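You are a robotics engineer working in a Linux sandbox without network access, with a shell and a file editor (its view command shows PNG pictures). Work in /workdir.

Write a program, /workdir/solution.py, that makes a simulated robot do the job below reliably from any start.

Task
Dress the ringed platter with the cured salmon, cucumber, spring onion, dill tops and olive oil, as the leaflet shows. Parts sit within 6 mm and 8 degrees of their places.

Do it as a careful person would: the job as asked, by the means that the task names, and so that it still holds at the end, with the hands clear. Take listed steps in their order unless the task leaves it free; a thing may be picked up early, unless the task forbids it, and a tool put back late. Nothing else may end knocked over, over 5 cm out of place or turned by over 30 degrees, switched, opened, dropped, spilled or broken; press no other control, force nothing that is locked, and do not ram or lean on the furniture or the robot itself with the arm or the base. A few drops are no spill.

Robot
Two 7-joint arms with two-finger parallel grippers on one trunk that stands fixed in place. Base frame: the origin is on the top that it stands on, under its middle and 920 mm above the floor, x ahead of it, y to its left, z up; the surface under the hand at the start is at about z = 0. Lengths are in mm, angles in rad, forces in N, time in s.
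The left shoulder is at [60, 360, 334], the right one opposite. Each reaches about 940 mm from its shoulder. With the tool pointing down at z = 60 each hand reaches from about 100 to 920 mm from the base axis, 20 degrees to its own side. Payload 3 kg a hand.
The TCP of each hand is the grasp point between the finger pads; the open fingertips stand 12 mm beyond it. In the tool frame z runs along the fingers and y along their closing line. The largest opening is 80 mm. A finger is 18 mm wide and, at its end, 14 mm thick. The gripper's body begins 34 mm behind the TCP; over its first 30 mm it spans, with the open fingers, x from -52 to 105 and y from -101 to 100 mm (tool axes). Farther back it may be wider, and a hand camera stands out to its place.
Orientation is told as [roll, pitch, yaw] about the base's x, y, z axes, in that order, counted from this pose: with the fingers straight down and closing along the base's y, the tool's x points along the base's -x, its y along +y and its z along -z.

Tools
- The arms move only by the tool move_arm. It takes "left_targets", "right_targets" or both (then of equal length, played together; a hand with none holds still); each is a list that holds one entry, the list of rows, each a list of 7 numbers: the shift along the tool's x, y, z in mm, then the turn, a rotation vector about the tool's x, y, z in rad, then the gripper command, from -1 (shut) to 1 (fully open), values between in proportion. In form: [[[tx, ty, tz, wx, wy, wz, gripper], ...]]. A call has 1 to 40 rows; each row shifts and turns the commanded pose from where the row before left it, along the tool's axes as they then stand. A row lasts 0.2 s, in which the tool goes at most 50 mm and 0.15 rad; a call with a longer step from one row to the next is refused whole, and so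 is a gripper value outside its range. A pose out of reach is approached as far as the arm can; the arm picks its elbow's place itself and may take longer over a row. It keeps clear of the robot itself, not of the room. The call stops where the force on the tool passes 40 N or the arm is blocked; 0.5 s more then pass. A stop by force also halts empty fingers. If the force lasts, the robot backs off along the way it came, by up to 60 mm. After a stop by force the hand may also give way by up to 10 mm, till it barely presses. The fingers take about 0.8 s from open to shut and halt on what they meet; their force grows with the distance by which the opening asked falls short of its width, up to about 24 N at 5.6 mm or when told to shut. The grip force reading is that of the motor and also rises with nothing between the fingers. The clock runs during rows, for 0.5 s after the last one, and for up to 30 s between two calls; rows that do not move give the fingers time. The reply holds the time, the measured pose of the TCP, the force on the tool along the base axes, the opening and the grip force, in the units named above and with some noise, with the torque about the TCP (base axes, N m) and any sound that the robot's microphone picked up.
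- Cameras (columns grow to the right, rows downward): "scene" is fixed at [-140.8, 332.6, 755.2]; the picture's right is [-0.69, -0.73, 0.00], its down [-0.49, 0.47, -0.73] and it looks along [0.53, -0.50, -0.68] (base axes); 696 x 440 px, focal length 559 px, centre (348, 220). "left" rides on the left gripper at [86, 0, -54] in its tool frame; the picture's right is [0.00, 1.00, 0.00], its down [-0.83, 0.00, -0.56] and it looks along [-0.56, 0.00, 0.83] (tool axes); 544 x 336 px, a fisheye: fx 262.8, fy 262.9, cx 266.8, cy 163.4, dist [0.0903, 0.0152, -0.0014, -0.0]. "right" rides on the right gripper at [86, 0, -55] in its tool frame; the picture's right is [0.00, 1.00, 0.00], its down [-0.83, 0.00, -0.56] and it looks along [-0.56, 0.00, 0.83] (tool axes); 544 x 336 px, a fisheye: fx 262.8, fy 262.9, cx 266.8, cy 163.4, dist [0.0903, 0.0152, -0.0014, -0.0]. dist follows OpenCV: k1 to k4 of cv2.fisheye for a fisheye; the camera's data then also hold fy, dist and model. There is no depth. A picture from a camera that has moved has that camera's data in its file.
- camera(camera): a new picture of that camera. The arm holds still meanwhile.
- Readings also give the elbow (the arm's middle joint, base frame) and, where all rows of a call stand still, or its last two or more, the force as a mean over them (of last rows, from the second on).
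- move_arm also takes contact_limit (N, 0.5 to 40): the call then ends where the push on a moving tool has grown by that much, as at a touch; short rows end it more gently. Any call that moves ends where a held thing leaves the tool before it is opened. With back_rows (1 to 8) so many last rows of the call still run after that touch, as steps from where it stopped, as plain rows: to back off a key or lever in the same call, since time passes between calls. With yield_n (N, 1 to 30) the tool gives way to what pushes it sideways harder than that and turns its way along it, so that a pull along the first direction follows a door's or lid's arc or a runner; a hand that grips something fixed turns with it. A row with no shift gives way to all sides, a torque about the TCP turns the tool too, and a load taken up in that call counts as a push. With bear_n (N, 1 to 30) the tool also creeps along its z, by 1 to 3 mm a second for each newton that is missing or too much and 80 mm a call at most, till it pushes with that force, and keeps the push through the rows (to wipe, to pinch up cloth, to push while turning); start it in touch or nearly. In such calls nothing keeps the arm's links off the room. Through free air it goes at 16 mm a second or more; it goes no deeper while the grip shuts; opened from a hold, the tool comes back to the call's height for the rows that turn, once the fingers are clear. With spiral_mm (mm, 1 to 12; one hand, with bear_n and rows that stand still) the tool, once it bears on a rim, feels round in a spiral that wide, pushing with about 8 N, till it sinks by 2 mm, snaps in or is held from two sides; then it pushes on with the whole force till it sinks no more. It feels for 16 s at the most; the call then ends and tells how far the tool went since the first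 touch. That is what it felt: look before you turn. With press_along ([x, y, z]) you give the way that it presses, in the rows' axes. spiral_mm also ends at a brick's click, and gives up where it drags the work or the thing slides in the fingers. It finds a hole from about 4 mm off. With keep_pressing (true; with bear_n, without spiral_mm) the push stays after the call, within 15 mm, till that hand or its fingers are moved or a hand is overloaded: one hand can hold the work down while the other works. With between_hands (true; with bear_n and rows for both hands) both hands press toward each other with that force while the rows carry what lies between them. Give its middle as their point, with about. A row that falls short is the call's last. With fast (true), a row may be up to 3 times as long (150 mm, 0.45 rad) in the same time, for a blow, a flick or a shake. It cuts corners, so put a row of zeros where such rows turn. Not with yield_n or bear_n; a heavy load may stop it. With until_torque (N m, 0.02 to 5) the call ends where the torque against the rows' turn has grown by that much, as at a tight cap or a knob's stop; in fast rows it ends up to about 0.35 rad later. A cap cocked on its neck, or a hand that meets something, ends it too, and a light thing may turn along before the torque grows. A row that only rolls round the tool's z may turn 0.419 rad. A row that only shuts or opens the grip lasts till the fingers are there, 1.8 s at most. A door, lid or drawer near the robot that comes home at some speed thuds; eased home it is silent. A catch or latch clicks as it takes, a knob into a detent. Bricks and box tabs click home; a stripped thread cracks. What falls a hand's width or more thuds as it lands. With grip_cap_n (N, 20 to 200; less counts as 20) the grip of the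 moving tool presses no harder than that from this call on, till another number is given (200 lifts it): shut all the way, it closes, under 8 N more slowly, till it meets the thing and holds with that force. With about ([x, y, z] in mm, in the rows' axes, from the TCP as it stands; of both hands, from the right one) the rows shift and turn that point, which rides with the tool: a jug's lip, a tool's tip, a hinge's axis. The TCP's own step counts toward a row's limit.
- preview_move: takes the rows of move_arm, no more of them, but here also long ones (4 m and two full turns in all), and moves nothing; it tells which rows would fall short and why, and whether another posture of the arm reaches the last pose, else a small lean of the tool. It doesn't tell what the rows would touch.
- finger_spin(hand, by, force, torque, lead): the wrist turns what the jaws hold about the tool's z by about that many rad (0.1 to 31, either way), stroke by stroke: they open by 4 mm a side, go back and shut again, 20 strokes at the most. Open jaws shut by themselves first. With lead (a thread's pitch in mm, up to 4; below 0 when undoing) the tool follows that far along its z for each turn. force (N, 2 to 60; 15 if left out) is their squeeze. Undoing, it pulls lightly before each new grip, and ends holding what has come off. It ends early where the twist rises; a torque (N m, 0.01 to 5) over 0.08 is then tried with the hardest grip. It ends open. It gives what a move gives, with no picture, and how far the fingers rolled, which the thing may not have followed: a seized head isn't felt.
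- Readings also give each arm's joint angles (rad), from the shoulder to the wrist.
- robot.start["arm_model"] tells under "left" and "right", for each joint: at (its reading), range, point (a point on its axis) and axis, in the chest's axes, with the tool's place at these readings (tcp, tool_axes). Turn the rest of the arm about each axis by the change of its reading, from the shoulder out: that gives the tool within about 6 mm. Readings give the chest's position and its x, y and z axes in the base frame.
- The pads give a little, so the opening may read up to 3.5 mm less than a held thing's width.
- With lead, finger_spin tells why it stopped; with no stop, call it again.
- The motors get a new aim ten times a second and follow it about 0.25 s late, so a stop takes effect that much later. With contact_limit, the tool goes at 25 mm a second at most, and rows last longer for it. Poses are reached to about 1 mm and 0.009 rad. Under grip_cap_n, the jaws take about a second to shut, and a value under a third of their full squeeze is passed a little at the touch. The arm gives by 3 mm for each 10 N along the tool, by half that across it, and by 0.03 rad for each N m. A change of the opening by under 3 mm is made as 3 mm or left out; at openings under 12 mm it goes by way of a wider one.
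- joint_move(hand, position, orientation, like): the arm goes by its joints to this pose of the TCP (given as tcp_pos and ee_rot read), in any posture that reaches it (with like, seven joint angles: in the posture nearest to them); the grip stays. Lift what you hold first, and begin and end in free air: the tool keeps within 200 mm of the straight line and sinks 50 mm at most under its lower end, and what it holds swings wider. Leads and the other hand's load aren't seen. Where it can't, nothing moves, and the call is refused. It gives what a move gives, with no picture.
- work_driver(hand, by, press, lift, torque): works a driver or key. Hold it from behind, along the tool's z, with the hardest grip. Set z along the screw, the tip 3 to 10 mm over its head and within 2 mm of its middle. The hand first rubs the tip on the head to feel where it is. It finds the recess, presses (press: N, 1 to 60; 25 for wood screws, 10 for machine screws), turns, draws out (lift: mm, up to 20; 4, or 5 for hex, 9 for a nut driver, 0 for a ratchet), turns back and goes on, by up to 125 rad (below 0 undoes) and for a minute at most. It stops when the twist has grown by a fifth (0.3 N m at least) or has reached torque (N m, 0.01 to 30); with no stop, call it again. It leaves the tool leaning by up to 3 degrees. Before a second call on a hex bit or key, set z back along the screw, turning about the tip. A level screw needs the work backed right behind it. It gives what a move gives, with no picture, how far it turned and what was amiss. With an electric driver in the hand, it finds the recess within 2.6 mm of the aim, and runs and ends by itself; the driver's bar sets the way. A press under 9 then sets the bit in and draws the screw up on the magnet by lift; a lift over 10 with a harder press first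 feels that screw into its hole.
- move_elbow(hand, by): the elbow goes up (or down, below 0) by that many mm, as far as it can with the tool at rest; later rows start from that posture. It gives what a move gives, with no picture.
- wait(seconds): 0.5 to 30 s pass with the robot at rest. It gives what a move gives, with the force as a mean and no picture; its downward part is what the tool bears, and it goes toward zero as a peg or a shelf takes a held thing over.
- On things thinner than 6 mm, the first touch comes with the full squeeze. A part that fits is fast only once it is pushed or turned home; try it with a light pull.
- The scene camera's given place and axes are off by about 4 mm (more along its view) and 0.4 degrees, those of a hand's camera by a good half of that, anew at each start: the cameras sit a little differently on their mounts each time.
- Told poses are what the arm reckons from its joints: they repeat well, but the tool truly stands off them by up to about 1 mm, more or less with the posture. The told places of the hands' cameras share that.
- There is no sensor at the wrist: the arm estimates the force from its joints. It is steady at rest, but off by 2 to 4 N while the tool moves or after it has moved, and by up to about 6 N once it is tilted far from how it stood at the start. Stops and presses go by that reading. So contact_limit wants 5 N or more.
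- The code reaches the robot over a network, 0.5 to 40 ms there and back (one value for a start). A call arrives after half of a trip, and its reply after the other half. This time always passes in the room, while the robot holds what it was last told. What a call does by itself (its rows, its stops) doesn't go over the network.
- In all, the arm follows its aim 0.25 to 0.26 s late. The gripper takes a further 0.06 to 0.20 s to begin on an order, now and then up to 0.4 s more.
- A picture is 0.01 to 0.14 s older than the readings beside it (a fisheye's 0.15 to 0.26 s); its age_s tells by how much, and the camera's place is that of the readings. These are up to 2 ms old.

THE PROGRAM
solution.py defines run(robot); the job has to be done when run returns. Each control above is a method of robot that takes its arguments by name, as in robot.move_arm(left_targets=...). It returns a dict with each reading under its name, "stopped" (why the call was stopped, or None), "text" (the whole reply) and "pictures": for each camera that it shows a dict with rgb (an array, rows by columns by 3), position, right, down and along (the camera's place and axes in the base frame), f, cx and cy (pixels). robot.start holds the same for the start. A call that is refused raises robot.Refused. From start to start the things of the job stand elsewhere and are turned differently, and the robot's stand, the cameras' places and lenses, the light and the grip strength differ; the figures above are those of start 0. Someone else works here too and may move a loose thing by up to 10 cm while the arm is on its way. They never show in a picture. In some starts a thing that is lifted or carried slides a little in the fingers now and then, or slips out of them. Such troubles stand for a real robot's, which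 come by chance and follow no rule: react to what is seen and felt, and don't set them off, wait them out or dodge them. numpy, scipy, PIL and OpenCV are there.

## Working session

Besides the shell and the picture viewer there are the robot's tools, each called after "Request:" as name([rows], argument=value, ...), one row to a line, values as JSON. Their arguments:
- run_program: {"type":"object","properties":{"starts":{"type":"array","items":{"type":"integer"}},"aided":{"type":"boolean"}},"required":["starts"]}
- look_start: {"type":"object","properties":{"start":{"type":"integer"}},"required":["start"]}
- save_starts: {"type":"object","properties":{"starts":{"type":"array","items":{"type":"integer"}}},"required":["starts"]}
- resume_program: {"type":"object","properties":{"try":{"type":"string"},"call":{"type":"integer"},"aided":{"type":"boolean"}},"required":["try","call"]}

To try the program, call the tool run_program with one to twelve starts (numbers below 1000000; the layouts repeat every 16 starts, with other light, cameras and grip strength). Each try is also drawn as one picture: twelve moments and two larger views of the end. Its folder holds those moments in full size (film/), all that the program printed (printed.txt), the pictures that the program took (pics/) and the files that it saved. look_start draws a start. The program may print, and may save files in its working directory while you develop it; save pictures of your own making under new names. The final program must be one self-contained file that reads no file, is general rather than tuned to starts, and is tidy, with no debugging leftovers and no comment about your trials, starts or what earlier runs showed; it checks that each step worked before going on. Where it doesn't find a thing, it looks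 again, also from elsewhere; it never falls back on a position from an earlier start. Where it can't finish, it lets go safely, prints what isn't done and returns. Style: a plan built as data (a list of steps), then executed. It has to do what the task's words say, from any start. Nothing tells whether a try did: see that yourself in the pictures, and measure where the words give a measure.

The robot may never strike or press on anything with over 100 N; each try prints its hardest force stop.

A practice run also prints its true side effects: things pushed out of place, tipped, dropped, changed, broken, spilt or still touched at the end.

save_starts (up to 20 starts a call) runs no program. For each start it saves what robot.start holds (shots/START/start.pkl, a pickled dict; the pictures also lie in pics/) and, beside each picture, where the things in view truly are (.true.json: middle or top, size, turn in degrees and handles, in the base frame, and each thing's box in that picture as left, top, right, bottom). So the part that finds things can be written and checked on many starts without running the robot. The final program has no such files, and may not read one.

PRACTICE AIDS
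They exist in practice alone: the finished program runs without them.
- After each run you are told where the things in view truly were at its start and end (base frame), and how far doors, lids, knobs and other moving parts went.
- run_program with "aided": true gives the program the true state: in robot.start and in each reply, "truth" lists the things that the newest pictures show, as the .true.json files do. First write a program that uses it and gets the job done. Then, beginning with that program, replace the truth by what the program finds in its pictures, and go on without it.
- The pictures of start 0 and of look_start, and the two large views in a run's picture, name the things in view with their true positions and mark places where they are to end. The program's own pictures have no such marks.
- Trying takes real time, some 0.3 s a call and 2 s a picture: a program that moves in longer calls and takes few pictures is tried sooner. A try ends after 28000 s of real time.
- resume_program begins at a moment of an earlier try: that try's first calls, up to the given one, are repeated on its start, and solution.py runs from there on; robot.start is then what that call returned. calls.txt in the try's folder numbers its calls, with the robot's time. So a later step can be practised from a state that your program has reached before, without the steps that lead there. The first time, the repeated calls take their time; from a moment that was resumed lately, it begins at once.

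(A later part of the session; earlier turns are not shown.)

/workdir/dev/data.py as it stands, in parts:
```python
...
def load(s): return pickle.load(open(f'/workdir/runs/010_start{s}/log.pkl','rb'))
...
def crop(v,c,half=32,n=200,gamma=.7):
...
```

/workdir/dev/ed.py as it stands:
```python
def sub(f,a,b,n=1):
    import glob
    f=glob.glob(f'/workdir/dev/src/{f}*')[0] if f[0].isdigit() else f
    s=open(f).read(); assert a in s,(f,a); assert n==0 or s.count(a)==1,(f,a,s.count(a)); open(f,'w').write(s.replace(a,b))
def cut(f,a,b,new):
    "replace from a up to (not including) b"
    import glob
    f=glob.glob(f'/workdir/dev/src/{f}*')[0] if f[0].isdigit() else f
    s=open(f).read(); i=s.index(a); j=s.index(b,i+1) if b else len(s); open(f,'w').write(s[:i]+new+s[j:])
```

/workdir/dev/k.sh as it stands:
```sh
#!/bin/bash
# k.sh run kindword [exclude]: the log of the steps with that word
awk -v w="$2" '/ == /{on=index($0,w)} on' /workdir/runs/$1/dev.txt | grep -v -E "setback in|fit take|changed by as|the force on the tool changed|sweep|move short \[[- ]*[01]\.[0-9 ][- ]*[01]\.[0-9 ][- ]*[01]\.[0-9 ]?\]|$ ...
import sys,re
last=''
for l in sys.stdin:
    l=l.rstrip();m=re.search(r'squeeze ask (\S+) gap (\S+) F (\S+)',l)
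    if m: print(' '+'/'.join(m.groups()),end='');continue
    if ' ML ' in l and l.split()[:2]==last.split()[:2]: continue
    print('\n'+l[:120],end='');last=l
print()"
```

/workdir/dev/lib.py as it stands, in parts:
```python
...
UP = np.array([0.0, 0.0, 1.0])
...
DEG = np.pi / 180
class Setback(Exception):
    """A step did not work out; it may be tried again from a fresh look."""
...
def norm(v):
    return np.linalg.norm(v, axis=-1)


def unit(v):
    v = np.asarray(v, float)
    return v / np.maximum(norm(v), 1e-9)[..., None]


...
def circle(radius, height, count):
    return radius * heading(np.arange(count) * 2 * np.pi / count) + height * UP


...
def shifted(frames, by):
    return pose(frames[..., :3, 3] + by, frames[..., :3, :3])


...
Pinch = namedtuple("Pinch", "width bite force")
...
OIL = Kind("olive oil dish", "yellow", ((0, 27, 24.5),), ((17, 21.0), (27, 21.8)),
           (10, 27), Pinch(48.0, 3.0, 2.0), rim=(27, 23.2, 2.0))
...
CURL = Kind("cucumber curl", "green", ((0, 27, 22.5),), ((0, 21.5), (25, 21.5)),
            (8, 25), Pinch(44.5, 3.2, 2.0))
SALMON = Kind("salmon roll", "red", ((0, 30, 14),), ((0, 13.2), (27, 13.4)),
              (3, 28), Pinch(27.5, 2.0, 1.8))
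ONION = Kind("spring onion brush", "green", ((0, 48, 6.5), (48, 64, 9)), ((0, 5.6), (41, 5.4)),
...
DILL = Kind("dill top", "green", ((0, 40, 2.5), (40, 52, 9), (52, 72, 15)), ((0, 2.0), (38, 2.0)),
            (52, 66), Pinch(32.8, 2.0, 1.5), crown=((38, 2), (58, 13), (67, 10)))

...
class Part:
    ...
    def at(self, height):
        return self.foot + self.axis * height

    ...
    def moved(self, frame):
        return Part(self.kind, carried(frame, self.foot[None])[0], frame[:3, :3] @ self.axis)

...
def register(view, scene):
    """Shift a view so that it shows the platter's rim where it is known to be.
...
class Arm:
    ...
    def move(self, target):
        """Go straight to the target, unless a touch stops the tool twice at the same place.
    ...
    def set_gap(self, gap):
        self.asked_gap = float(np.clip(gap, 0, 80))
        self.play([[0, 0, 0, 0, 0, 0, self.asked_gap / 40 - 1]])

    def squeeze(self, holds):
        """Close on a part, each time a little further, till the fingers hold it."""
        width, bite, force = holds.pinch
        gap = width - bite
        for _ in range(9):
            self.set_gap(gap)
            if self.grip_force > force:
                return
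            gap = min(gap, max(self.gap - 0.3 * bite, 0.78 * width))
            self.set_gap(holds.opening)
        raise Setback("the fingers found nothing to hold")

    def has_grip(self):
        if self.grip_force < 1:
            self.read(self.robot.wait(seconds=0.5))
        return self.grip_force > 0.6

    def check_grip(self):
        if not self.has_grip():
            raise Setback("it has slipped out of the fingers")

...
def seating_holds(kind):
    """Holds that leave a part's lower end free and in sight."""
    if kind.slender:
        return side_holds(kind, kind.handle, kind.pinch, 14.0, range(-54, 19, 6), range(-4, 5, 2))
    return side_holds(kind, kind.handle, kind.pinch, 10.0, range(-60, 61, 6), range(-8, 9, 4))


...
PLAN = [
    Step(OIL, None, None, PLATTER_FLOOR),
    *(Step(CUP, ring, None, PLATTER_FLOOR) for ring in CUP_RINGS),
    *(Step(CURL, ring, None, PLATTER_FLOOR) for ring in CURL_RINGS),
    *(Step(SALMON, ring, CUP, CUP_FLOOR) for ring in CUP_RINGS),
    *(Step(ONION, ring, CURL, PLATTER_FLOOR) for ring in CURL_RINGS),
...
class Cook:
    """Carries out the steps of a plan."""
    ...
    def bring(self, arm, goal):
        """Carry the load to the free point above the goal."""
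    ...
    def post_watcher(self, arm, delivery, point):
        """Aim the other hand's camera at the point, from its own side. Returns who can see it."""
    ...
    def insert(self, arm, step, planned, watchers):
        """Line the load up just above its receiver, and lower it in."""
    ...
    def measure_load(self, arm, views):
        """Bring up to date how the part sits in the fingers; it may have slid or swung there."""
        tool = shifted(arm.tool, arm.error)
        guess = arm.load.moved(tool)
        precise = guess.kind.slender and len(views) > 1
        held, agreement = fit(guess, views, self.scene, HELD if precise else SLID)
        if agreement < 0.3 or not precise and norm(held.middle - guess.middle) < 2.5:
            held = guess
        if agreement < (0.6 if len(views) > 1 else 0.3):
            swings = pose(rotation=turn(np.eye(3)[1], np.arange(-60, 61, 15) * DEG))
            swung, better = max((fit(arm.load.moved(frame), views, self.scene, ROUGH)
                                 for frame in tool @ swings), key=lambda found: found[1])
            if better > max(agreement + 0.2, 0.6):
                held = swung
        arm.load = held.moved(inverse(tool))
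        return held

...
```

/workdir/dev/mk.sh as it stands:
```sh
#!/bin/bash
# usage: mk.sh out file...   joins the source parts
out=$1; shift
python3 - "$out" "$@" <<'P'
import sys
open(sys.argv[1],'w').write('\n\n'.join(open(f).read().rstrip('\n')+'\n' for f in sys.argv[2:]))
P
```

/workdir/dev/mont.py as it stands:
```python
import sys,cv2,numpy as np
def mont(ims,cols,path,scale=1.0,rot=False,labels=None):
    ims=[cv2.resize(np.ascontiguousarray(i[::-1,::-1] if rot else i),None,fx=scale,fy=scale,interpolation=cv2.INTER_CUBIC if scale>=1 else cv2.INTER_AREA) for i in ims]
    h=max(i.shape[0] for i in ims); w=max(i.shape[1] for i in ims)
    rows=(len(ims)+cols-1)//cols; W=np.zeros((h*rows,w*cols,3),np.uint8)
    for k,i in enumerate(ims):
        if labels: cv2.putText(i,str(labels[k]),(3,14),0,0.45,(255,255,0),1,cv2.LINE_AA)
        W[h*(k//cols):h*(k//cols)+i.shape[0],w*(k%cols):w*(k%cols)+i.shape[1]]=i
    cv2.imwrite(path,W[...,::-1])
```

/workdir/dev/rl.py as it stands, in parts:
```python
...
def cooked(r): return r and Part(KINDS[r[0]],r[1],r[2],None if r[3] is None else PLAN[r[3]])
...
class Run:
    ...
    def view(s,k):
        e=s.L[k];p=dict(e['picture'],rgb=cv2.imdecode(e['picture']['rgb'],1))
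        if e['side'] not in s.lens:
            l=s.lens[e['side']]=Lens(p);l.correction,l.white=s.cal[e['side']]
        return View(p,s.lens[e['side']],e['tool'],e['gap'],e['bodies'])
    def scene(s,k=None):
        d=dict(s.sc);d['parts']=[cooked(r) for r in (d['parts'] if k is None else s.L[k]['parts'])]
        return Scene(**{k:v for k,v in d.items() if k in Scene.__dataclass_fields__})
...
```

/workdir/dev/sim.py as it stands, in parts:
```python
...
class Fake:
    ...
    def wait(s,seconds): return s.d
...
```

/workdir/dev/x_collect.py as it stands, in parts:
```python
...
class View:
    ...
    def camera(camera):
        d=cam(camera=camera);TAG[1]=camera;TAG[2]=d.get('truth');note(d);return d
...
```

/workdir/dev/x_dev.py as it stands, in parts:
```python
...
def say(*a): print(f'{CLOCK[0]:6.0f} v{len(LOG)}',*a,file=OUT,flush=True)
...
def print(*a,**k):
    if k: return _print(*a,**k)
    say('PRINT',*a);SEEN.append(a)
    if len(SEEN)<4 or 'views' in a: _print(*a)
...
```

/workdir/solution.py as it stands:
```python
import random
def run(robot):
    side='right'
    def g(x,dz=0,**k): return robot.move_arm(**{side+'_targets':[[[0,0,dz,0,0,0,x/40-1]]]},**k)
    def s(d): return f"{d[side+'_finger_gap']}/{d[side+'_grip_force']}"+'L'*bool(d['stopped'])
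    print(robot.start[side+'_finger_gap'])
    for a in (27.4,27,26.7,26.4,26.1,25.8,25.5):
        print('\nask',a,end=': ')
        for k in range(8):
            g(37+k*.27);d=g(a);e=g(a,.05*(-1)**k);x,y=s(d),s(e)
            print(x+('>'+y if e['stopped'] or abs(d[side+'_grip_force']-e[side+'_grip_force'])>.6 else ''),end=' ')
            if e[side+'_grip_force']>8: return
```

```bash
cd /workdir/dev; ./mk.sh lib.py src/*.py; cat > t23.py <<'E'
import sys,pickle,glob,numpy as np
np.set_printoptions(precision=1,suppress=True,linewidth=200)
for n in sys.argv[1:]:
    d=sorted(glob.glob(f'/workdir/runs/*{n}'))[-1]
    L,sc,cal=pickle.load(open(d+'/log.pkl','rb'))
    P=sc['platter'][:3,3];last={}
    print(n)
    for k,e in enumerate(L):
        for t in e['truth']:
            c=np.array(t['centre'])
            if 'dill' in t['name'] and np.linalg.norm((c-P)[:2])<100 and c[2]<57:
                s=[u for u in e['truth'] if 'salmon' in u['name'] and np.linalg.norm((np.array(u['centre'])-c)[:2])<20]
                key=int(round(np.arctan2(*(c-P)[1::-1])/2.094))
                v=(tuple(t['centre']),t['tilt'])
                if last.get(key)!=v:
                    print('  ',key,k,int(e['time']),t['centre'],t['tilt'],t.get('turn'),t.get('size'),(c-s[0]['centre'],s[0]['tilt']) if s else '', [a for a,x in e['arms'].items() if x['load']])
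                last[key]=v
E
python3 t23.py 026_start32 026_start34 026_start40 026_start46; python3 -c "
import pickle
L,sc,cal=pickle.load(open('/workdir/runs/026_start32/log.pkl','rb'))
print([t for t in L[-1]['truth'] if 'dill' in t['name']][0])"
```

```text
026_start32
   0 213 1445 [420.0, -219.0, 54.0] 4 None [30.0, 32.0, 72.0] (array([ 0.,  0., 21.]), 0) []
   1 223 1535 [311.0, -163.0, 54.0] 8 None [30.0, 32.0, 72.0] (array([-2., -3., 21.]), 0) []
   -1 236 1615 [319.0, -280.0, 54.0] 9 None [30.0, 32.0, 72.0] (array([-1.,  0., 21.]), 0) []
026_start34
   0 206 1368 [418.0, -70.0, 54.0] 5 None [30.0, 32.0, 72.0] (array([ 0.,  0., 21.]), 0) []
   1 228 1639 [312.0, -14.0, 54.0] 9 None [30.0, 32.0, 72.0] (array([-4., -3., 21.]), 0) []
   -1 257 1928 [318.0, -127.0, 54.0] 9 None [30.0, 32.0, 72.0] (array([ 1.,  2., 21.]), 0) []
026_start40
   0 199 1323 [417.0, -169.0, 54.0] 6 None [30.0, 32.0, 72.0] (array([ 0.,  1., 21.]), 0) []
   1 209 1420 [314.0, -113.0, 54.0] 8 None [30.0, 32.0, 72.0] (array([-3., -3., 21.]), 0) []
   -1 223 1534 [316.0, -226.0, 54.0] 8 None [30.0, 32.0, 72.0] (array([ 0.,  2., 21.]), 0) []
026_start46
   0 180 1228 [419.0, -166.0, 54.0] 9 None [30.0, 32.0, 72.0] (array([ 0.,  1., 21.]), 0) []
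   1 192 1331 [315.0, -111.0, 54.0] 8 None [30.0, 32.0, 72.0] (array([-1., -2., 21.]), 0) []
   -1 206 1484 [318.0, -228.0, 54.0] 9 None [30.0, 32.0, 72.0] (array([ 0.,  0., 21.]), 0) []
{'name': 'dill top', 'centre': [311.0, -163.0, 54.0], 'size': [30.0, 32.0, 72.0], 'yaw': -129.0, 'tilt': 8, 'foot_top_z': [16.0, 92.0]}
```

```bash
cd /workdir/dev; ./k.sh 026_start46 dill | cut -c1-130 | tail -32; cat t18.py; sed -n 1,60p data.py
```

```text
v168 == the dill top on ring 1
v171 inspect top [538.6 41.8 9.7] t77 | err [1.6 -0.2 3.7] T78
v171 plan right StopoverFalse cost 9.2 lean 13 axis 90 h 25 off 8 w 4.0 3.4/3.4/0.7 11.0/11.5/0.0 3.2/3.4/1.6
v175 inspect top [239.3 30.7 17. ] t78 | err [1.3 -0.3 3. ] T78
v175 plan right Seat cost 3.0 lean 36 axis -42 h 58 off 4 w 32.8 30.8/31.1/0.9 30.5/30.8/1.9
v178 ML [0.7 -1. -0.1] 0 deg a0.85 top [420. -167.7 109.3] t0 | err [4. -0.7 0.3] T1
v180 ML [-0.5 0.1 0.5] 0 deg a0.89 top [422.4 -165.8 92.2] t4 | err [3.4 -0.8 0.2] T5
v182 MS [-0.1 -0.8 0. ] 0 deg a0.88 top [422.2 -166.3 55.4] t5 | err [3.2 -0.3 1.4] T9
v182 == the dill top on ring 3
v185 inspect top [452.4 135.3 9.6] t77 | err [-1.6 0.3 3.6] T78
v185 plan right Seat cost 2.9 lean 29 axis -48 h 61 off 4 w 32.8 30.8/31.0/1.0 30.4/30.6/1.9
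v188 ML [0. -0.7 -0.6] 2 deg a0.74 top [315.9 -109.8 108.7] t2 | err [2.9 -0.8 0.7] T2
v190 ML [-1.1 -0.6 0.4] 3 deg a0.83 top [318. -108.2 93. ] t1 | err [2. -0.2 1. ] T5
v192 ML [-0. -0.1 0.2] 1 deg a0.83 top [318.3 -108.4 92.3] t3 | err [2.3 -1.4 1.3] T8
v194 MS [0.3 -3.8 0. ] 0 deg a0.86 top [318.9 -111.2 54.5] t4 | err [3.9 -0.2 0.5] T8
v194 == the dill top on ring 5
v197 inspect top [681.5 83.2 10.4] t77 | err [1.5 -0.8 4.4] T78
v197 plan left StopoverFalse cost 7.8 lean -20 axis -90 h 58 off 4 w 34.8 32.8/33.1/1.9
v201 inspect top [237.9 10.9 17. ] t78 | err [-1.1 -0.1 3. ] T78
v201 plan right Seat cost 2.9 lean 36 axis -42 h 58 off 4 w 32.8 30.8/31.0/1.0 30.4/30.6/1.3 30.0/30.6/2.1
v204 ML [-0.4 -0.9 0.1] 2 deg a0.93 top [317.2 -228.9 109.7] t2 | err [2.2 -1.9 0.7] T1
v206 ML [0.8 0. -0.1] 0 deg a0.92 top [321.8 -227. 92.6] t5 | err [2.8 -2. -0.4] T5
v208 MS [1. -1.1 -0. ] 0 deg a0.78 top [321.1 -229.4 54.3] t4 | err [3.1 -1.4 0.3] T9
v211 PRINT 211 views 1597 s
import sys
from rl import *
r=Run(sys.argv[1]);ims=[];E=0
for k in map(int,sys.argv[2:]):
    e=r.L[k];v=r.view(k);sc=r.scene(k);err=register(v,sc)
    H=[s for s,a in e['arms'].items() if a['load']]
    if H:
        if e['side']==H[0] and err is not None: E=err
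        a=e['arms'][H[0]];p=cooked(a['load']).moved(shifted(a['tool'],E))
    else: p=sc.parts[-1]
    ims.append(overlay(v,p,sc,n=190))
mont(ims,6,'../v/a.png',labels=sys.argv[2:])
import pickle,numpy as np
RUNS=[16,18,19,22,23,24,25,27,28,30]
def load(s): return pickle.load(open(f'/workdir/runs/010_start{s}/log.pkl','rb'))
import lib
def views(s):
    L,T=load(s);lens={}
    for e in L:
        lens.setdefault(e['side'],lib.Lens(e['picture']))
        e['v']=lib.View(e['picture'],lens[e['side']],e['tool'],e['gap'],e['bodies'])
    return L,T,lens
def ready(s):
    L,T,lens=views(s)
    P=np.array([t for t in T if 'platter' in t['name']][0]['centre'])
    V=[e['v'] for e in L if e['tag'] in ('survey','cal')]
    m,r=lib.fit_rim(V,P,list(lens.values()))
    for l in lens.values(): l.white=lib.platter_white([v for v in V if v.lens is l],m)
    return L,T,m
import cv2
def crop(v,c,half=32,n=200,gamma=.7):
    "upright virtual picture centred on c"
    d=lib.unit(c-v.eye);r=lib.unit(np.cross(d,lib.UP));u=np.cross(d,r)
    a,b=np.meshgrid(np.linspace(-half,half,n),np.linspace(-half,half,n))
    uv=v.project(c+a[...,None]*r+b[...,None]*u).astype(np.float32)
    im=cv2.remap(v.rgb,uv[...,0],uv[...,1],cv2.INTER_CUBIC)
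    im=(255*np.clip(im/v.lens.white*.8,0,1)**gamma).astype(np.uint8)
    def to(p):
        q=p-v.eye;q=q*(np.linalg.norm(c-v.eye)/(q@d))[...,None]
        return np.stack([q@r,q@u],-1)/(2*half)*(n-1)+(n-1)/2
    return im,to
def scene_of(s):
    L,T,m=ready(s);sc=lib.Scene(platter=lib.pose(m),columns=[np.array([60,360.]),np.array([60,-360.])])
    sv=[e['v'] for e in L if e['tag']=='survey'];V=[e['v'] for e in L if isinstance(e['tag'],str)]
    for d in lib.find_discs(sv):
        if lib.norm(d-m)>150:
            c,r=lib.fit_rim(sv,d);sc.plates.append((c[:2],r,lib.PLATE_TOP))
    sc.leaflet=lib.find_leaflet(sv,m)
    W=[e['v'] for e in L if e['tag'] in('survey','sweep')]
    sc.rack=lib.find_rack(W,sc);lib.map_surfaces(W,sc)
    return L,T,sc,V
def compare(parts,T,only=None):
    out=[];T=[t for t in T if 'platter' not in t['name']];used=set()
    for p in parts:
        d=[np.linalg.norm(p.middle-t['centre']) for t in T];k=int(np.argmin(d));t=T[k]
        if d[k]>25 and p.kind is lib.OIL: continue
        if d[k]>25: out.append(f"  EXTRA {p.kind.name} {p.middle.round()} t{np.degrees(p.tilt):.0f} a{getattr(p,'agreement',0):.2f}");continue
        used.add(k);bad=p.kind.name[-4:]!=t['name'][-4:]
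        if bad or d[k]>(6 if p.kind is lib.DILL else 2) or abs(np.degrees(p.tilt)-t['tilt'])>4 or getattr(p,'agreement',1)<.6:
            out.append(f"  {'WRONG ' if bad else ''}{p.kind.name} {t['centre']} err {(p.middle-t['centre']).round(1)} tilt {np.degrees(p.tilt):.0f}/{t['tilt']} a{getattr(p,'agreement',0):.2f} {np.round(100*getattr(p,'cover',0))}")
    out+=[f"  MISSED {t['name']} {t['centre']} t{t['tilt']}" for k,t in enumerate(T) if k not in used and (only is None or only(t))]
    return out
KIND={'cucumber cup':lib.CUP,'cucumber ribbon curl':lib.CURL,'salmon roll':lib.SALMON,'spring onion brush':lib.ONION,'dill top':lib.DILL,'olive oil dish':lib.OIL}
def overlay(v,p,sc,half=None,n=200,mask=False,but=()):
    half=half or (42 if p.kind.slender else 34)
    if mask:
        keep=v.rgb;v.rgb=(v.mask(p.kind.colour)[...,None]*v.lens.white).astype(np.uint8)
    im,to=crop(v,p.middle,half,n)
    if mask: v.rgb=keep;return im
    e=lib.seen_edges(p,v,sc,3,[p,*but])
    for q,w in zip(to(lib.carried(p.frame,e.points)),e.weights): cv2.circle(im,tuple((q*8).round().astype(int).tolist()),5,(255,0,255) if w>.5 else (0,160,255),-1,cv2.LINE_AA,3)
    for h,r in p.kind.crown:
```

```bash
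cd /workdir/dev; cat > t24.py <<'E'
import sys
from rl import *
r=Run(sys.argv[1]);ims=[]
for k in map(int,sys.argv[2:]):
    e=r.L[k];v=r.view(k);sc=r.scene(k);err=register(v,sc)
    H=[s for s,a in e['arms'].items() if a['load']]
    if H: a=e['arms'][H[0]];p=cooked(a['load']).moved(a['tool'])
    else: p=sc.parts[-1]
    im,to=crop(v,p.middle,45,300)
    a,b=to(np.array([p.foot,p.at(80)]));
    for s in np.linspace(0,1,12): cv2.circle(im,tuple((a+s*(b-a)).round().astype(int).tolist()),1,(255,0,255),-1)
    ims.append(im)
mont(ims,4,'../v/a.png',labels=sys.argv[2:])
E
OMP_NUM_THREADS=1 python3 t24.py 026_start46 178 179 180 181 204 205 206 207
```

```text
(no output)
```

View /workdir/v/a.png

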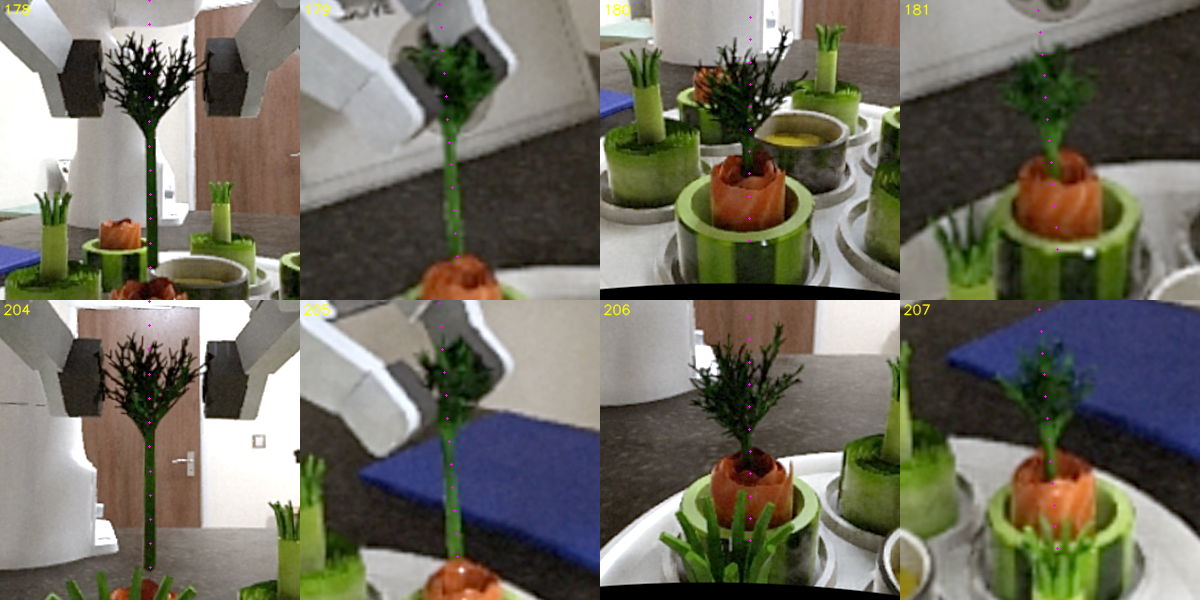

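```bash
cd /workdir/dev; cat > /tmp/e.py <<'E'
from ed import *
cut('60','    def squeeze(self, holds):','    def has_grip','''    def squeeze(self, holds):
        """Close on a part, each time a little further, till the fingers hold it.

        The jaws press hard once the opening asked lies a millimetre under the one they reach.
        """
        width, bite, force = holds.pinch
        gap = width - bite
        for _ in range(20):
            self.set_gap(gap)
            if self.grip_force > force:
                self.asked_gap = min(gap, self.gap + 0.8)
                return
            gap = self.gap - (0.75 if self.grip_force > 0.4 else 1.2)
            if gap < width / 2:
                break
            self.set_gap(min(holds.opening, gap + 11))
        self.set_gap(holds.opening)
        raise Setback("the fingers found nothing to hold")

''')
sub('30','Pinch(27.5, 2.0, 1.8)','Pinch(27.5, 0.8, 1.5)')
sub('30','Pinch(32.8, 2.0, 1.5)','Pinch(32.8, 1.3, 1.5)')
sub('30','Pinch(44.5, 3.2, 2.0)','Pinch(44.5, 3.8, 2.0)')
sub('85','if agreement < (0.6 if len(views) > 1 else 0.3):','if agreement < (0.6 if len(views) > 1 else 0.3) and guess.kind is not OIL:')
E
PYTHONPATH=. python3 /tmp/e.py
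cat > x_dill.py <<'E'
def EXTRA(env):
    rb=env['robot'];rng=np.random.default_rng(int(abs(rb.start['left_tcp_pos'][0]*1000+rb.start['pictures']['left']['f']*1e4))%100000)
    PLAN[:]=[s for s in PLAN if s.ring==0]
    old=Cook.deliver
    def tr(arm,foot,side):
        arm.robot.camera(camera=arm.other.side)
        T=[t for t in TR[0] if norm((np.array(t['centre'])-foot)[:2])<20]
        d=[t for t in T if 'dill' in t['name']];s=[t for t in T if 'salmon' in t['name']]
        if not d: return '?'
        F=np.array([side,np.cross(UP,side)])
        return f"T{d[0]['tilt']} y{(d[0]['yaw']-np.degrees(np.arctan2(side[1],side[0]))+180)%360-180:.0f} c{F@(d[0]['centre']-foot)} z{d[0]['centre'][2]:.0f}"+(f" s{F@(s[0]['centre']-foot)}" if s else '')
    def deliver(self,arm,step):
        if step.kind is not DILL: return old(self,arm,step)
        global STEM_SHIFT,STEM_LEAN
        seat=self.seat(step);delivery=self.bring(arm,seat)
        watchers=self.post_watcher(arm,delivery,seat.foot+(seat.depth+10)*UP)
        side=unit(delivery.tool[:3,0]*[1,1,0])
        S=[(-1,-3,0),(-2,-2,0),(-1,-3,1.5),(-2,-2,1.5),(0,0,0),(-3,-3,0)]
        S=[S[i] for i in rng.permutation(6)]+[(1,3,1.5),(2,2,0),(-2,-2,0),(-1,-3,0)]
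        for STEM_SHIFT,lean,press in S:
            STEM_LEAN=lean*DEG
            try:
                self.insert(arm,step,delivery.tool,watchers)
                if press: arm.move(shifted(arm.tool,-press*UP))
                a=tr(arm,seat.foot,side);arm.set_gap(70);arm.robot.wait(seconds=8);b=tr(arm,seat.foot,side)
                say('EXP',STEM_SHIFT,lean,press,'|',a,'|',b)
                arm.squeeze(seating_holds(DILL));arm.move(shifted(arm.tool,40*UP))
            except Setback as e: say('EXP fail',e);break
        raise RuntimeError('done')
    Cook.deliver=deliver
E
./mk.sh lib.py src/*.py; ./mk.sh ../solution.py src/*.py x_dev.py x_dill.py
```

```text
(no output)
```

Request:
run_program(starts=[1,3,5,10,19,16,30,13], aided=true)

```text
start 1: the program ran to its end; ended at 358 s after 255 calls; force stops 0; side effects: none; picture: runs/030_start1/film.png
truly, at the start (base frame, mm): ringed platter middle [350.0, -120.0, 7.0], turned -90.0 degrees; cucumber cup middle [175.0, -95.0, 13.0], turned -100.0 degrees; salmon roll middle [248.0, -438.0, 15.0], turned 76.0 degrees; dill top middle [548.0, 189.0, 6.0], turned 168.0 degrees; cucumber ribbon curl middle [273.0, 159.0, 22.0], turned -90.0 degrees; spring onion brush middle [495.0, 138.0, 37.0], turned -90.0 degrees; cucumber cup middle [190.0, 149.0, 21.0], turned -101.0 degrees; salmon roll middle [203.0, -200.0, 15.0], turned -179.0 degrees; dill top middle [393.0, 139.0, 6.0], turned 6.0 degrees; cucumber ribbon curl middle [337.0, 94.0, 14.0], turned -174.0 degrees; spring onion brush middle [495.0, 74.0, 37.0], turned -90.0 degrees; cucumber cup middle [420.0, 41.0, 13.0], turned -56.0 degrees; salmon roll middle [242.0, -323.0, 23.0], turned -83.0 degrees; dill top middle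 [512.0, -203.0, 6.0], turned -102.0 degrees; cucumber ribbon curl middle [378.0, -281.0, 22.0], turned 80.0 degrees; spring onion brush middle [495.0, 10.0, 37.0], turned -90.0 degrees
truly, at the end (base frame, mm): ringed platter middle [350.0, -120.0, 7.0], turned -90.0 degrees; cucumber cup middle [175.0, -95.0, 13.0], turned -100.0 degrees; salmon roll middle [248.0, -438.0, 15.0], turned 76.0 degrees; dill top middle [548.0, 189.0, 6.0], turned 168.0 degrees; spring onion brush middle [495.0, 138.0, 37.0], turned -90.0 degrees; cucumber cup middle [190.0, 149.0, 21.0], turned -101.0 degrees; salmon roll middle [417.0, -120.0, 33.0], turned -147.0 degrees; dill top middle [393.0, 139.0, 6.0], turned 6.0 degrees; cucumber ribbon curl middle [337.0, 94.0, 14.0], turned -174.0 degrees; spring onion brush middle [495.0, 74.0, 37.0], turned -90.0 degrees; cucumber cup middle [418.0, -120.0, 22.0], turned -62.0 degrees; salmon roll middle [242.0, -323.0, 23.0], turned -83.0 degrees; dill top middle [411.0, -122.0, 53.0], turned -123.0 degrees; cucumber ribbon curl middle [378.0, -281.0, 22.0], turned 80.0 degrees; spring onion brush middle [495.0, 10.0, 37.0], turned -90.0 degrees; olive oil dish middle [447.0, -310.0, 14.0], turned 7.0 degrees
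Traceback (most recent call last):
  File "solution.py", line 2325, in run
    try: _run(robot)
         ~~~~^^^^^^^
  File "solution.py", line 2258, in run
    cook.carry_out()
    ~~~~~~~~~~~~~~^^
  File "solution.py", line 2023, in carry_out
    self.attempt(due[0])
    ~~~~~~~~~~~~^^^^^^^^
  File "solution.py", line 2282, in g
    try: r=f(*a,**k)
           ~^^^^^^^^
  File "solution.py", line 2063, in attempt
    self.deliver(holder, step)
    ~~~~~~~~~~~~^^^^^^^^^^^^^^
  File "solution.py", line 2361, in deliver
    raise RuntimeError('done')
RuntimeError: done

54 views 403 s

start 3: the program ran to its end; ended at 496 s after 377 calls; force stops 0; side effects: none; picture: runs/030_start3/film.png
truly, at the start (base frame, mm): ringed platter middle [346.0, -125.0, 7.0], turned -90.0 degrees; cucumber cup middle [424.0, 61.0, 13.0], turned 153.0 degrees; salmon roll middle [481.0, -317.0, 15.0], turned -171.0 degrees; dill top middle [588.0, 167.0, 6.0], turned -166.0 degrees; cucumber ribbon curl middle [432.0, 153.0, 14.0], turned -95.0 degrees; spring onion brush middle [495.0, 138.0, 37.0], turned -90.0 degrees; cucumber cup middle [212.0, 95.0, 21.0], turned -65.0 degrees; salmon roll middle [235.0, -407.0, 23.0], turned 20.0 degrees; dill top middle [359.0, 98.0, 6.0], turned -152.0 degrees; cucumber ribbon curl middle [313.0, 158.0, 19.0], turned -178.0 degrees; spring onion brush middle [495.0, 74.0, 37.0], turned -90.0 degrees; cucumber cup middle [212.0, 31.0, 21.0], turned -40.0 degrees; salmon roll middle [316.0, -367.0, 23.0], turned -130.0 degrees; dill top middle [356.0, 30.0, 6.0], turned -147.0 degrees; cucumber ribbon curl middle [175.0, -90.0, 14.0], turned -85.0 degrees; spring onion brush middle [495.0, 10.0, 37.0], turned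 -90.0 degrees
truly, at the end (base frame, mm): ringed platter middle [346.0, -125.0, 7.0], turned -90.0 degrees; cucumber cup middle [415.0, -125.0, 22.0], turned 174.0 degrees; salmon roll middle [413.0, -127.0, 33.0], turned -159.0 degrees; dill top middle [588.0, 167.0, 6.0], turned -166.0 degrees; cucumber ribbon curl middle [432.0, 153.0, 14.0], turned -95.0 degrees; spring onion brush middle [495.0, 138.0, 37.0], turned -90.0 degrees; cucumber cup middle [212.0, 95.0, 21.0], turned -65.0 degrees; salmon roll middle [235.0, -407.0, 23.0], turned 20.0 degrees; dill top middle [359.0, 98.0, 6.0], turned -152.0 degrees; cucumber ribbon curl middle [313.0, 158.0, 19.0], turned -178.0 degrees; spring onion brush middle [495.0, 74.0, 37.0], turned -90.0 degrees; cucumber cup middle [212.0, 31.0, 21.0], turned -40.0 degrees; salmon roll middle [316.0, -367.0, 23.0], turned -130.0 degrees; dill top middle [408.0, -131.0, 53.0], turned -71.0 degrees; cucumber ribbon curl middle [175.0, -90.0, 14.0], turned -85.0 degrees; spring onion brush middle [495.0, 10.0, 37.0], turned -90.0 degrees
the cucumber cup on ring 1: it has slipped out of the fingers
Traceback (most recent call last):
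  File "solution.py", line 2325, in run
    try: _run(robot)
         ~~~~^^^^^^^
  File "solution.py", line 2258, in run
    cook.carry_out()
    ~~~~~~~~~~~~~~^^
  File "solution.py", line 2023, in carry_out
    self.attempt(due[0])
    ~~~~~~~~~~~~^^^^^^^^
  File "solution.py", line 2282, in g
    try: r=f(*a,**k)
           ~^^^^^^^^
  File "solution.py", line 2063, in attempt
    self.deliver(holder, step)
    ~~~~~~~~~~~~^^^^^^^^^^^^^^
  File "solution.py", line 2361, in deliver
    raise RuntimeError('done')
RuntimeError: done

74 views 525 s

start 5: the program ran to its end; ended at 349 s after 242 calls; force stops 0; side effects: bites dill2 is still touched; picture: runs/030_start5/film.png
truly, at the start (base frame, mm): ringed platter middle [350.0, -120.0, 7.0], turned -90.0 degrees; cucumber cup middle [364.0, 144.0, 13.0], turned 175.0 degrees; salmon roll middle [179.0, -99.0, 15.0], turned 8.0 degrees; dill top middle [428.0, 149.0, 6.0], turned -105.0 degrees; cucumber ribbon curl middle [409.0, 71.0, 14.0], turned 41.0 degrees; spring onion brush middle [495.0, 138.0, 37.0], turned -90.0 degrees; cucumber cup middle [191.0, 129.0, 21.0], turned 127.0 degrees; salmon roll middle [176.0, -186.0, 15.0], turned -40.0 degrees; dill top middle [591.0, 118.0, 6.0], turned 120.0 degrees; cucumber ribbon curl middle [273.0, 95.0, 22.0], turned -20.0 degrees; spring onion brush middle [495.0, 74.0, 37.0], turned -90.0 degrees; cucumber cup middle [212.0, 31.0, 21.0], turned -40.0 degrees; salmon roll middle [514.0, -209.0, 15.0], turned 169.0 degrees; dill top middle [443.0, -309.0, 6.0], turned -94.0 degrees; cucumber ribbon curl middle [273.0, 31.0, 22.0], turned 50.0 degrees; spring onion brush middle [495.0, 10.0, 37.0], turned -90.0 degrees
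truly, at the end (base frame, mm): ringed platter middle [350.0, -120.0, 7.0], turned -90.0 degrees; cucumber cup middle [364.0, 144.0, 13.0], turned 175.0 degrees; salmon roll middle [179.0, -99.0, 15.0], turned 8.0 degrees; dill top middle [428.0, 149.0, 6.0], turned -105.0 degrees; cucumber ribbon curl middle [409.0, 71.0, 14.0], turned 41.0 degrees; spring onion brush middle [495.0, 138.0, 37.0], turned -90.0 degrees; cucumber cup middle [191.0, 129.0, 21.0], turned 127.0 degrees; salmon roll middle [176.0, -186.0, 15.0], turned -40.0 degrees; dill top middle [591.0, 118.0, 6.0], turned 120.0 degrees; cucumber ribbon curl middle [273.0, 95.0, 22.0], turned -20.0 degrees; spring onion brush middle [495.0, 74.0, 37.0], turned -90.0 degrees; cucumber cup middle [418.0, -120.0, 22.0], turned -86.0 degrees; salmon roll middle [417.0, -118.0, 33.0], turned 175.0 degrees; dill top middle [412.0, -120.0, 93.0], turned -137.0 degrees; cucumber ribbon curl middle [273.0, 31.0, 22.0], turned 50.0 degrees; spring onion brush middle [495.0, 10.0, 37.0], turned -90.0 degrees
Traceback (most recent call last):
  File "solution.py", line 2325, in run
    try: _run(robot)
         ~~~~^^^^^^^
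  File "solution.py", line 2258, in run
    cook.carry_out()
    ~~~~~~~~~~~~~~^^
  File "solution.py", line 2023, in carry_out
    self.attempt(due[0])
    ~~~~~~~~~~~~^^^^^^^^
  File "solution.py", line 2282, in g
    try: r=f(*a,**k)
           ~^^^^^^^^
  File "solution.py", line 2063, in attempt
    self.deliver(holder, step)
    ~~~~~~~~~~~~^^^^^^^^^^^^^^
  File "solution.py", line 2361, in deliver
    raise RuntimeError('done')
RuntimeError: done

54 views 410 s

start 10: the program ran to its end; ended at 405 s after 275 calls; force stops 0; side effects: none; picture: runs/030_start10/film.png
truly, at the start (base frame, mm): ringed platter middle [350.0, -120.0, 7.0], turned -90.0 degrees; cucumber cup middle [269.0, 145.0, 21.0], turned 144.0 degrees; salmon roll middle [500.0, -215.0, 15.0], turned -93.0 degrees; dill top middle [624.0, 143.0, 6.0], turned -67.0 degrees; cucumber ribbon curl middle [348.0, 132.0, 14.0], turned 114.0 degrees; spring onion brush middle [506.0, 143.0, 37.0], turned -88.0 degrees; salmon roll middle [354.0, -317.0, 23.0], turned 174.0 degrees; dill top middle [418.0, 125.0, 6.0], turned 13.0 degrees; cucumber ribbon curl middle [516.0, -99.0, 14.0], turned 142.0 degrees; spring onion brush middle [509.0, 79.0, 37.0], turned -88.0 degrees; salmon roll middle [490.0, -288.0, 15.0], turned -11.0 degrees; dill top middle [403.0, 64.0, 6.0], turned -83.0 degrees; cucumber ribbon curl middle [271.0, 55.0, 22.0], turned 34.0 degrees; spring onion brush middle [511.0, 15.0, 37.0], turned -88.0 degrees; olive oil dish middle [300.0, -395.0, 22.0], turned -122.0 degrees; leaflet middle [664.0, -140.0, 133.0], turned -90.0 degrees
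truly, at the end (base frame, mm): ringed platter middle [350.0, -120.0, 7.0], turned -90.0 degrees; cucumber cup middle [269.0, 145.0, 21.0], turned 144.0 degrees; salmon roll middle [417.0, -120.0, 33.0], turned -85.0 degrees; dill top middle [624.0, 143.0, 6.0], turned -67.0 degrees; cucumber ribbon curl middle [348.0, 132.0, 14.0], turned 114.0 degrees; spring onion brush middle [506.0, 143.0, 37.0], turned -88.0 degrees; cucumber cup middle [418.0, -120.0, 22.0], turned 166.0 degrees; salmon roll middle [354.0, -317.0, 23.0], turned 174.0 degrees; dill top middle [418.0, 125.0, 6.0], turned 13.0 degrees; cucumber ribbon curl middle [516.0, -99.0, 14.0], turned 142.0 degrees; spring onion brush middle [509.0, 79.0, 37.0], turned -88.0 degrees; cucumber cup middle [186.0, -146.0, 13.0], turned -37.0 degrees; salmon roll middle [490.0, -288.0, 15.0], turned -11.0 degrees; dill top middle [412.0, -123.0, 53.0], turned -113.0 degrees; cucumber ribbon curl middle [271.0, 55.0, 22.0], turned 34.0 degrees; olive oil dish middle [300.0, -395.0, 22.0], turned -122.0 degrees
Traceback (most recent call last):
  File "solution.py", line 2325, in run
    try: _run(robot)
         ~~~~^^^^^^^
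  File "solution.py", line 2258, in run
    cook.carry_out()
    ~~~~~~~~~~~~~~^^
  File "solution.py", line 2023, in carry_out
    self.attempt(due[0])
    ~~~~~~~~~~~~^^^^^^^^
  File "solution.py", line 2282, in g
    try: r=f(*a,**k)
           ~^^^^^^^^
  File "solution.py", line 2063, in attempt
    self.deliver(holder, step)
    ~~~~~~~~~~~~^^^^^^^^^^^^^^
  File "solution.py", line 2361, in deliver
    raise RuntimeError('done')
RuntimeError: done

54 views 492 s

start 19: the program ran to its end; ended at 316 s after 218 calls; force stops 0; side effects: none; picture: runs/030_start19/film.png
truly, at the start (base frame, mm): ringed platter middle [346.0, -125.0, 7.0], turned -90.0 degrees; cucumber cup middle [424.0, 61.0, 13.0], turned 153.0 degrees; salmon roll middle [481.0, -317.0, 15.0], turned -171.0 degrees; dill top middle [588.0, 167.0, 6.0], turned -166.0 degrees; cucumber ribbon curl middle [432.0, 153.0, 14.0], turned -95.0 degrees; spring onion brush middle [495.0, 138.0, 37.0], turned -90.0 degrees; cucumber cup middle [212.0, 95.0, 21.0], turned -65.0 degrees; salmon roll middle [235.0, -407.0, 23.0], turned 20.0 degrees; dill top middle [359.0, 98.0, 6.0], turned -152.0 degrees; cucumber ribbon curl middle [313.0, 158.0, 19.0], turned -178.0 degrees; spring onion brush middle [495.0, 74.0, 37.0], turned -90.0 degrees; cucumber cup middle [212.0, 31.0, 21.0], turned -40.0 degrees; salmon roll middle [316.0, -367.0, 23.0], turned -130.0 degrees; dill top middle [356.0, 30.0, 6.0], turned -147.0 degrees; cucumber ribbon curl middle [175.0, -90.0, 14.0], turned -85.0 degrees; spring onion brush middle [495.0, 10.0, 37.0], turned -90.0 degrees
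truly, at the end (base frame, mm): ringed platter middle [346.0, -125.0, 7.0], turned -90.0 degrees; cucumber cup middle [414.0, -125.0, 22.0], turned 169.0 degrees; salmon roll middle [414.0, -125.0, 33.0], turned -160.0 degrees; dill top middle [588.0, 167.0, 6.0], turned -166.0 degrees; cucumber ribbon curl middle [432.0, 153.0, 14.0], turned -95.0 degrees; spring onion brush middle [495.0, 138.0, 37.0], turned -90.0 degrees; cucumber cup middle [212.0, 95.0, 21.0], turned -65.0 degrees; salmon roll middle [235.0, -407.0, 23.0], turned 20.0 degrees; dill top middle [359.0, 98.0, 6.0], turned -152.0 degrees; cucumber ribbon curl middle [313.0, 158.0, 19.0], turned -178.0 degrees; spring onion brush middle [495.0, 74.0, 37.0], turned -90.0 degrees; cucumber cup middle [212.0, 31.0, 21.0], turned -40.0 degrees; salmon roll middle [316.0, -367.0, 23.0], turned -130.0 degrees; dill top middle [408.0, -127.0, 53.0], turned -121.0 degrees; cucumber ribbon curl middle [175.0, -90.0, 14.0], turned -85.0 degrees; spring onion brush middle [495.0, 10.0, 37.0], turned -90.0 degrees
Traceback (most recent call last):
  File "solution.py", line 2325, in run
    try: _run(robot)
         ~~~~^^^^^^^
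  File "solution.py", line 2258, in run
    cook.carry_out()
    ~~~~~~~~~~~~~~^^
  File "solution.py", line 2023, in carry_out
    self.attempt(due[0])
    ~~~~~~~~~~~~^^^^^^^^
  File "solution.py", line 2282, in g
    try: r=f(*a,**k)
           ~^^^^^^^^
  File "solution.py", line 2063, in attempt
    self.deliver(holder, step)
    ~~~~~~~~~~~~^^^^^^^^^^^^^^
  File "solution.py", line 2361, in deliver
    raise RuntimeError('done')
RuntimeError: done

50 views 351 s

start 16: the program ran to its end; ended at 426 s after 311 calls; force stops 0; side effects: none; picture: runs/030_start16/film.png
truly, at the start (base frame, mm): ringed platter middle [350.0, -220.0, 7.0], turned -90.0 degrees; cucumber cup middle [212.0, 59.0, 21.0], turned -90.0 degrees; salmon roll middle [254.0, -463.0, 23.0], turned -114.0 degrees; dill top middle [574.0, 72.0, 6.0], turned 127.0 degrees; cucumber ribbon curl middle [411.0, 10.0, 14.0], turned 14.0 degrees; spring onion brush middle [495.0, 38.0, 37.0], turned -90.0 degrees; cucumber cup middle [322.0, -66.0, 17.0], turned -176.0 degrees; salmon roll middle [186.0, -335.0, 14.0], turned 8.0 degrees; dill top middle [501.0, -139.0, 6.0], turned 79.0 degrees; cucumber ribbon curl middle [193.0, -112.0, 19.0], turned 158.0 degrees; spring onion brush middle [495.0, -26.0, 37.0], turned -90.0 degrees; cucumber cup middle [181.0, -247.0, 13.0], turned 95.0 degrees; salmon roll middle [469.0, -391.0, 15.0], turned 18.0 degrees; dill top middle [493.0, -328.0, 6.0], turned 35.0 degrees; cucumber ribbon curl middle [345.0, -1.0, 14.0], turned 5.0 degrees; spring onion brush middle [495.0, -90.0, 37.0], turned -90.0 degrees
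truly, at the end (base frame, mm): ringed platter middle [350.0, -220.0, 7.0], turned -90.0 degrees; cucumber cup middle [212.0, 59.0, 21.0], turned -90.0 degrees; salmon roll middle [254.0, -463.0, 23.0], turned -114.0 degrees; dill top middle [574.0, 72.0, 6.0], turned 127.0 degrees; cucumber ribbon curl middle [411.0, 10.0, 14.0], turned 14.0 degrees; spring onion brush middle [495.0, 38.0, 37.0], turned -90.0 degrees; cucumber cup middle [419.0, -219.0, 22.0], turned 112.0 degrees; salmon roll middle [186.0, -335.0, 14.0], turned 8.0 degrees; dill top middle [414.0, -218.0, 53.0], turned -156.0 degrees; cucumber ribbon curl middle [193.0, -112.0, 19.0], turned 158.0 degrees; spring onion brush middle [495.0, -26.0, 37.0], turned -90.0 degrees; cucumber cup middle [181.0, -247.0, 13.0], turned 95.0 degrees; salmon roll middle [419.0, -219.0, 33.0], turned 56.0 degrees; dill top middle [493.0, -328.0, 6.0], turned 35.0 degrees; cucumber ribbon curl middle [345.0, -1.0, 14.0], turned 5.0 degrees; spring onion brush middle [495.0, -90.0, 37.0], turned -90.0 degrees
Traceback (most recent call last):
  File "solution.py", line 2325, in run
    try: _run(robot)
         ~~~~^^^^^^^
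  File "solution.py", line 2258, in run
    cook.carry_out()
    ~~~~~~~~~~~~~~^^
  File "solution.py", line 2023, in carry_out
    self.attempt(due[0])
    ~~~~~~~~~~~~^^^^^^^^
  File "solution.py", line 2282, in g
    try: r=f(*a,**k)
           ~^^^^^^^^
  File "solution.py", line 2063, in attempt
    self.deliver(holder, step)
    ~~~~~~~~~~~~^^^^^^^^^^^^^^
  File "solution.py", line 2361, in deliver
    raise RuntimeError('done')
RuntimeError: done

62 views 461 s

start 30: the program ran to its end; ended at 398 s after 282 calls; force stops 0; side effects: none; picture: runs/030_start30/film.png
truly, at the start (base frame, mm): ringed platter middle [350.0, -170.0, 7.0], turned -90.0 degrees; cucumber cup middle [212.0, 109.0, 21.0], turned -90.0 degrees; salmon roll middle [171.0, -335.0, 15.0], turned 32.0 degrees; dill top middle [537.0, 42.0, 6.0], turned -31.0 degrees; cucumber ribbon curl middle [273.0, 109.0, 22.0], turned -90.0 degrees; spring onion brush middle [495.0, 88.0, 37.0], turned -90.0 degrees; cucumber cup middle [176.0, -6.0, 21.0], turned 72.0 degrees; salmon roll middle [180.0, -445.0, 15.0], turned 158.0 degrees; dill top middle [680.0, 84.0, 6.0], turned -67.0 degrees; cucumber ribbon curl middle [321.0, 10.0, 18.0], turned -15.0 degrees; spring onion brush middle [495.0, 24.0, 37.0], turned -90.0 degrees; cucumber cup middle [411.0, 39.0, 13.0], turned -31.0 degrees; salmon roll middle [360.0, -433.0, 23.0], turned -172.0 degrees; dill top middle [454.0, 135.0, 6.0], turned 173.0 degrees; cucumber ribbon curl middle [178.0, -157.0, 14.0], turned -107.0 degrees; spring onion brush middle [495.0, -40.0, 37.0], turned -90.0 degrees
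truly, at the end (base frame, mm): ringed platter middle [350.0, -170.0, 7.0], turned -90.0 degrees; cucumber cup middle [212.0, 109.0, 21.0], turned -90.0 degrees; salmon roll middle [171.0, -335.0, 15.0], turned 32.0 degrees; dill top middle [537.0, 42.0, 6.0], turned -31.0 degrees; cucumber ribbon curl middle [273.0, 109.0, 22.0], turned -90.0 degrees; spring onion brush middle [495.0, 88.0, 37.0], turned -90.0 degrees; cucumber cup middle [176.0, -6.0, 21.0], turned 72.0 degrees; salmon roll middle [180.0, -445.0, 15.0], turned 158.0 degrees; dill top middle [680.0, 84.0, 6.0], turned -67.0 degrees; cucumber ribbon curl middle [321.0, 10.0, 18.0], turned -15.0 degrees; spring onion brush middle [495.0, 24.0, 37.0], turned -90.0 degrees; cucumber cup middle [418.0, -169.0, 22.0], turned -41.0 degrees; salmon roll middle [416.0, -169.0, 33.0], turned -134.0 degrees; dill top middle [411.0, -166.0, 53.0], turned -162.0 degrees; cucumber ribbon curl middle [178.0, -157.0, 14.0], turned -107.0 degrees; spring onion brush middle [495.0, -40.0, 37.0], turned -90.0 degrees
the dill top on ring 1: no hand can take the dill top where it is
Traceback (most recent call last):
  File "solution.py", line 2325, in run
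    try: _run(robot)
         ~~~~^^^^^^^
  File "solution.py", line 2258, in run
    cook.carry_out()
    ~~~~~~~~~~~~~~^^
  File "solution.py", line 2023, in carry_out
    self.attempt(due[0])
    ~~~~~~~~~~~~^^^^^^^^
  File "solution.py", line 2282, in g
    try: r=f(*a,**k)
           ~^^^^^^^^
  File "solution.py", line 2063, in attempt
    self.deliver(holder, step)
    ~~~~~~~~~~~~^^^^^^^^^^^^^^
  File "solution.py", line 2361, in deliver
    raise RuntimeError('done')
RuntimeError: done

61 views 441 s

start 13: the program ran to its end; ended at 461 s after 341 calls; force stops 0; side effects: bites dill0 is still touched; picture: runs/030_start13/film.png
truly, at the start (base frame, mm): ringed platter middle [350.0, -120.0, 7.0], turned -90.0 degrees; cucumber cup middle [212.0, 159.0, 21.0], turned -90.0 degrees; dill top middle [596.0, 86.0, 6.0], turned 79.0 degrees; cucumber ribbon curl middle [420.0, 134.0, 14.0], turned 51.0 degrees; spring onion brush middle [495.0, 138.0, 37.0], turned -90.0 degrees; cucumber cup middle [212.0, 95.0, 21.0], turned -65.0 degrees; salmon roll middle [426.0, -305.0, 15.0], turned 102.0 degrees; dill top middle [339.0, 148.0, 6.0], turned 43.0 degrees; cucumber ribbon curl middle [394.0, 53.0, 14.0], turned -173.0 degrees; spring onion brush middle [495.0, 74.0, 37.0], turned -90.0 degrees; cucumber cup middle [189.0, -72.0, 13.0], turned -80.0 degrees; salmon roll middle [512.0, -102.0, 15.0], turned 33.0 degrees; dill top middle [612.0, 193.0, 6.0], turned 138.0 degrees; cucumber ribbon curl middle [320.0, 43.0, 18.0], turned -99.0 degrees; spring onion brush middle [495.0, 10.0, 37.0], turned -90.0 degrees; olive oil dish middle [365.0, -400.0, 22.0], turned 142.0 degrees
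truly, at the end (base frame, mm): ringed platter middle [350.0, -120.0, 7.0], turned -90.0 degrees; cucumber cup middle [212.0, 159.0, 21.0], turned -90.0 degrees; salmon roll middle [183.0, -313.0, 23.0], turned -119.0 degrees; dill top middle [410.0, -121.0, 59.0], turned -135.0 degrees; cucumber ribbon curl middle [420.0, 134.0, 14.0], turned 51.0 degrees; spring onion brush middle [495.0, 138.0, 37.0], turned -90.0 degrees; cucumber cup middle [212.0, 95.0, 21.0], turned -65.0 degrees; salmon roll middle [426.0, -305.0, 15.0], turned 102.0 degrees; dill top middle [339.0, 148.0, 6.0], turned 43.0 degrees; cucumber ribbon curl middle [394.0, 53.0, 14.0], turned -173.0 degrees; spring onion brush middle [495.0, 74.0, 37.0], turned -90.0 degrees; cucumber cup middle [416.0, -120.0, 22.0], turned -137.0 degrees; salmon roll middle [415.0, -121.0, 33.0], turned 52.0 degrees; dill top middle [612.0, 193.0, 6.0], turned 138.0 degrees; cucumber ribbon curl middle [320.0, 43.0, 18.0], turned -99.0 degrees; spring onion brush middle [495.0, 10.0, 37.0], turned -90.0 degrees
Traceback (most recent call last):
  File "solution.py", line 2325, in run
    try: _run(robot)
         ~~~~^^^^^^^
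  File "solution.py", line 2258, in run
    cook.carry_out()
    ~~~~~~~~~~~~~~^^
  File "solution.py", line 2023, in carry_out
    self.attempt(due[0])
    ~~~~~~~~~~~~^^^^^^^^
  File "solution.py", line 2282, in g
    try: r=f(*a,**k)
           ~^^^^^^^^
  File "solution.py", line 2063, in attempt
    self.deliver(holder, step)
    ~~~~~~~~~~~~^^^^^^^^^^^^^^
  File "solution.py", line 2361, in deliver
    raise RuntimeError('done')
RuntimeError: done

66 views 504 s
```

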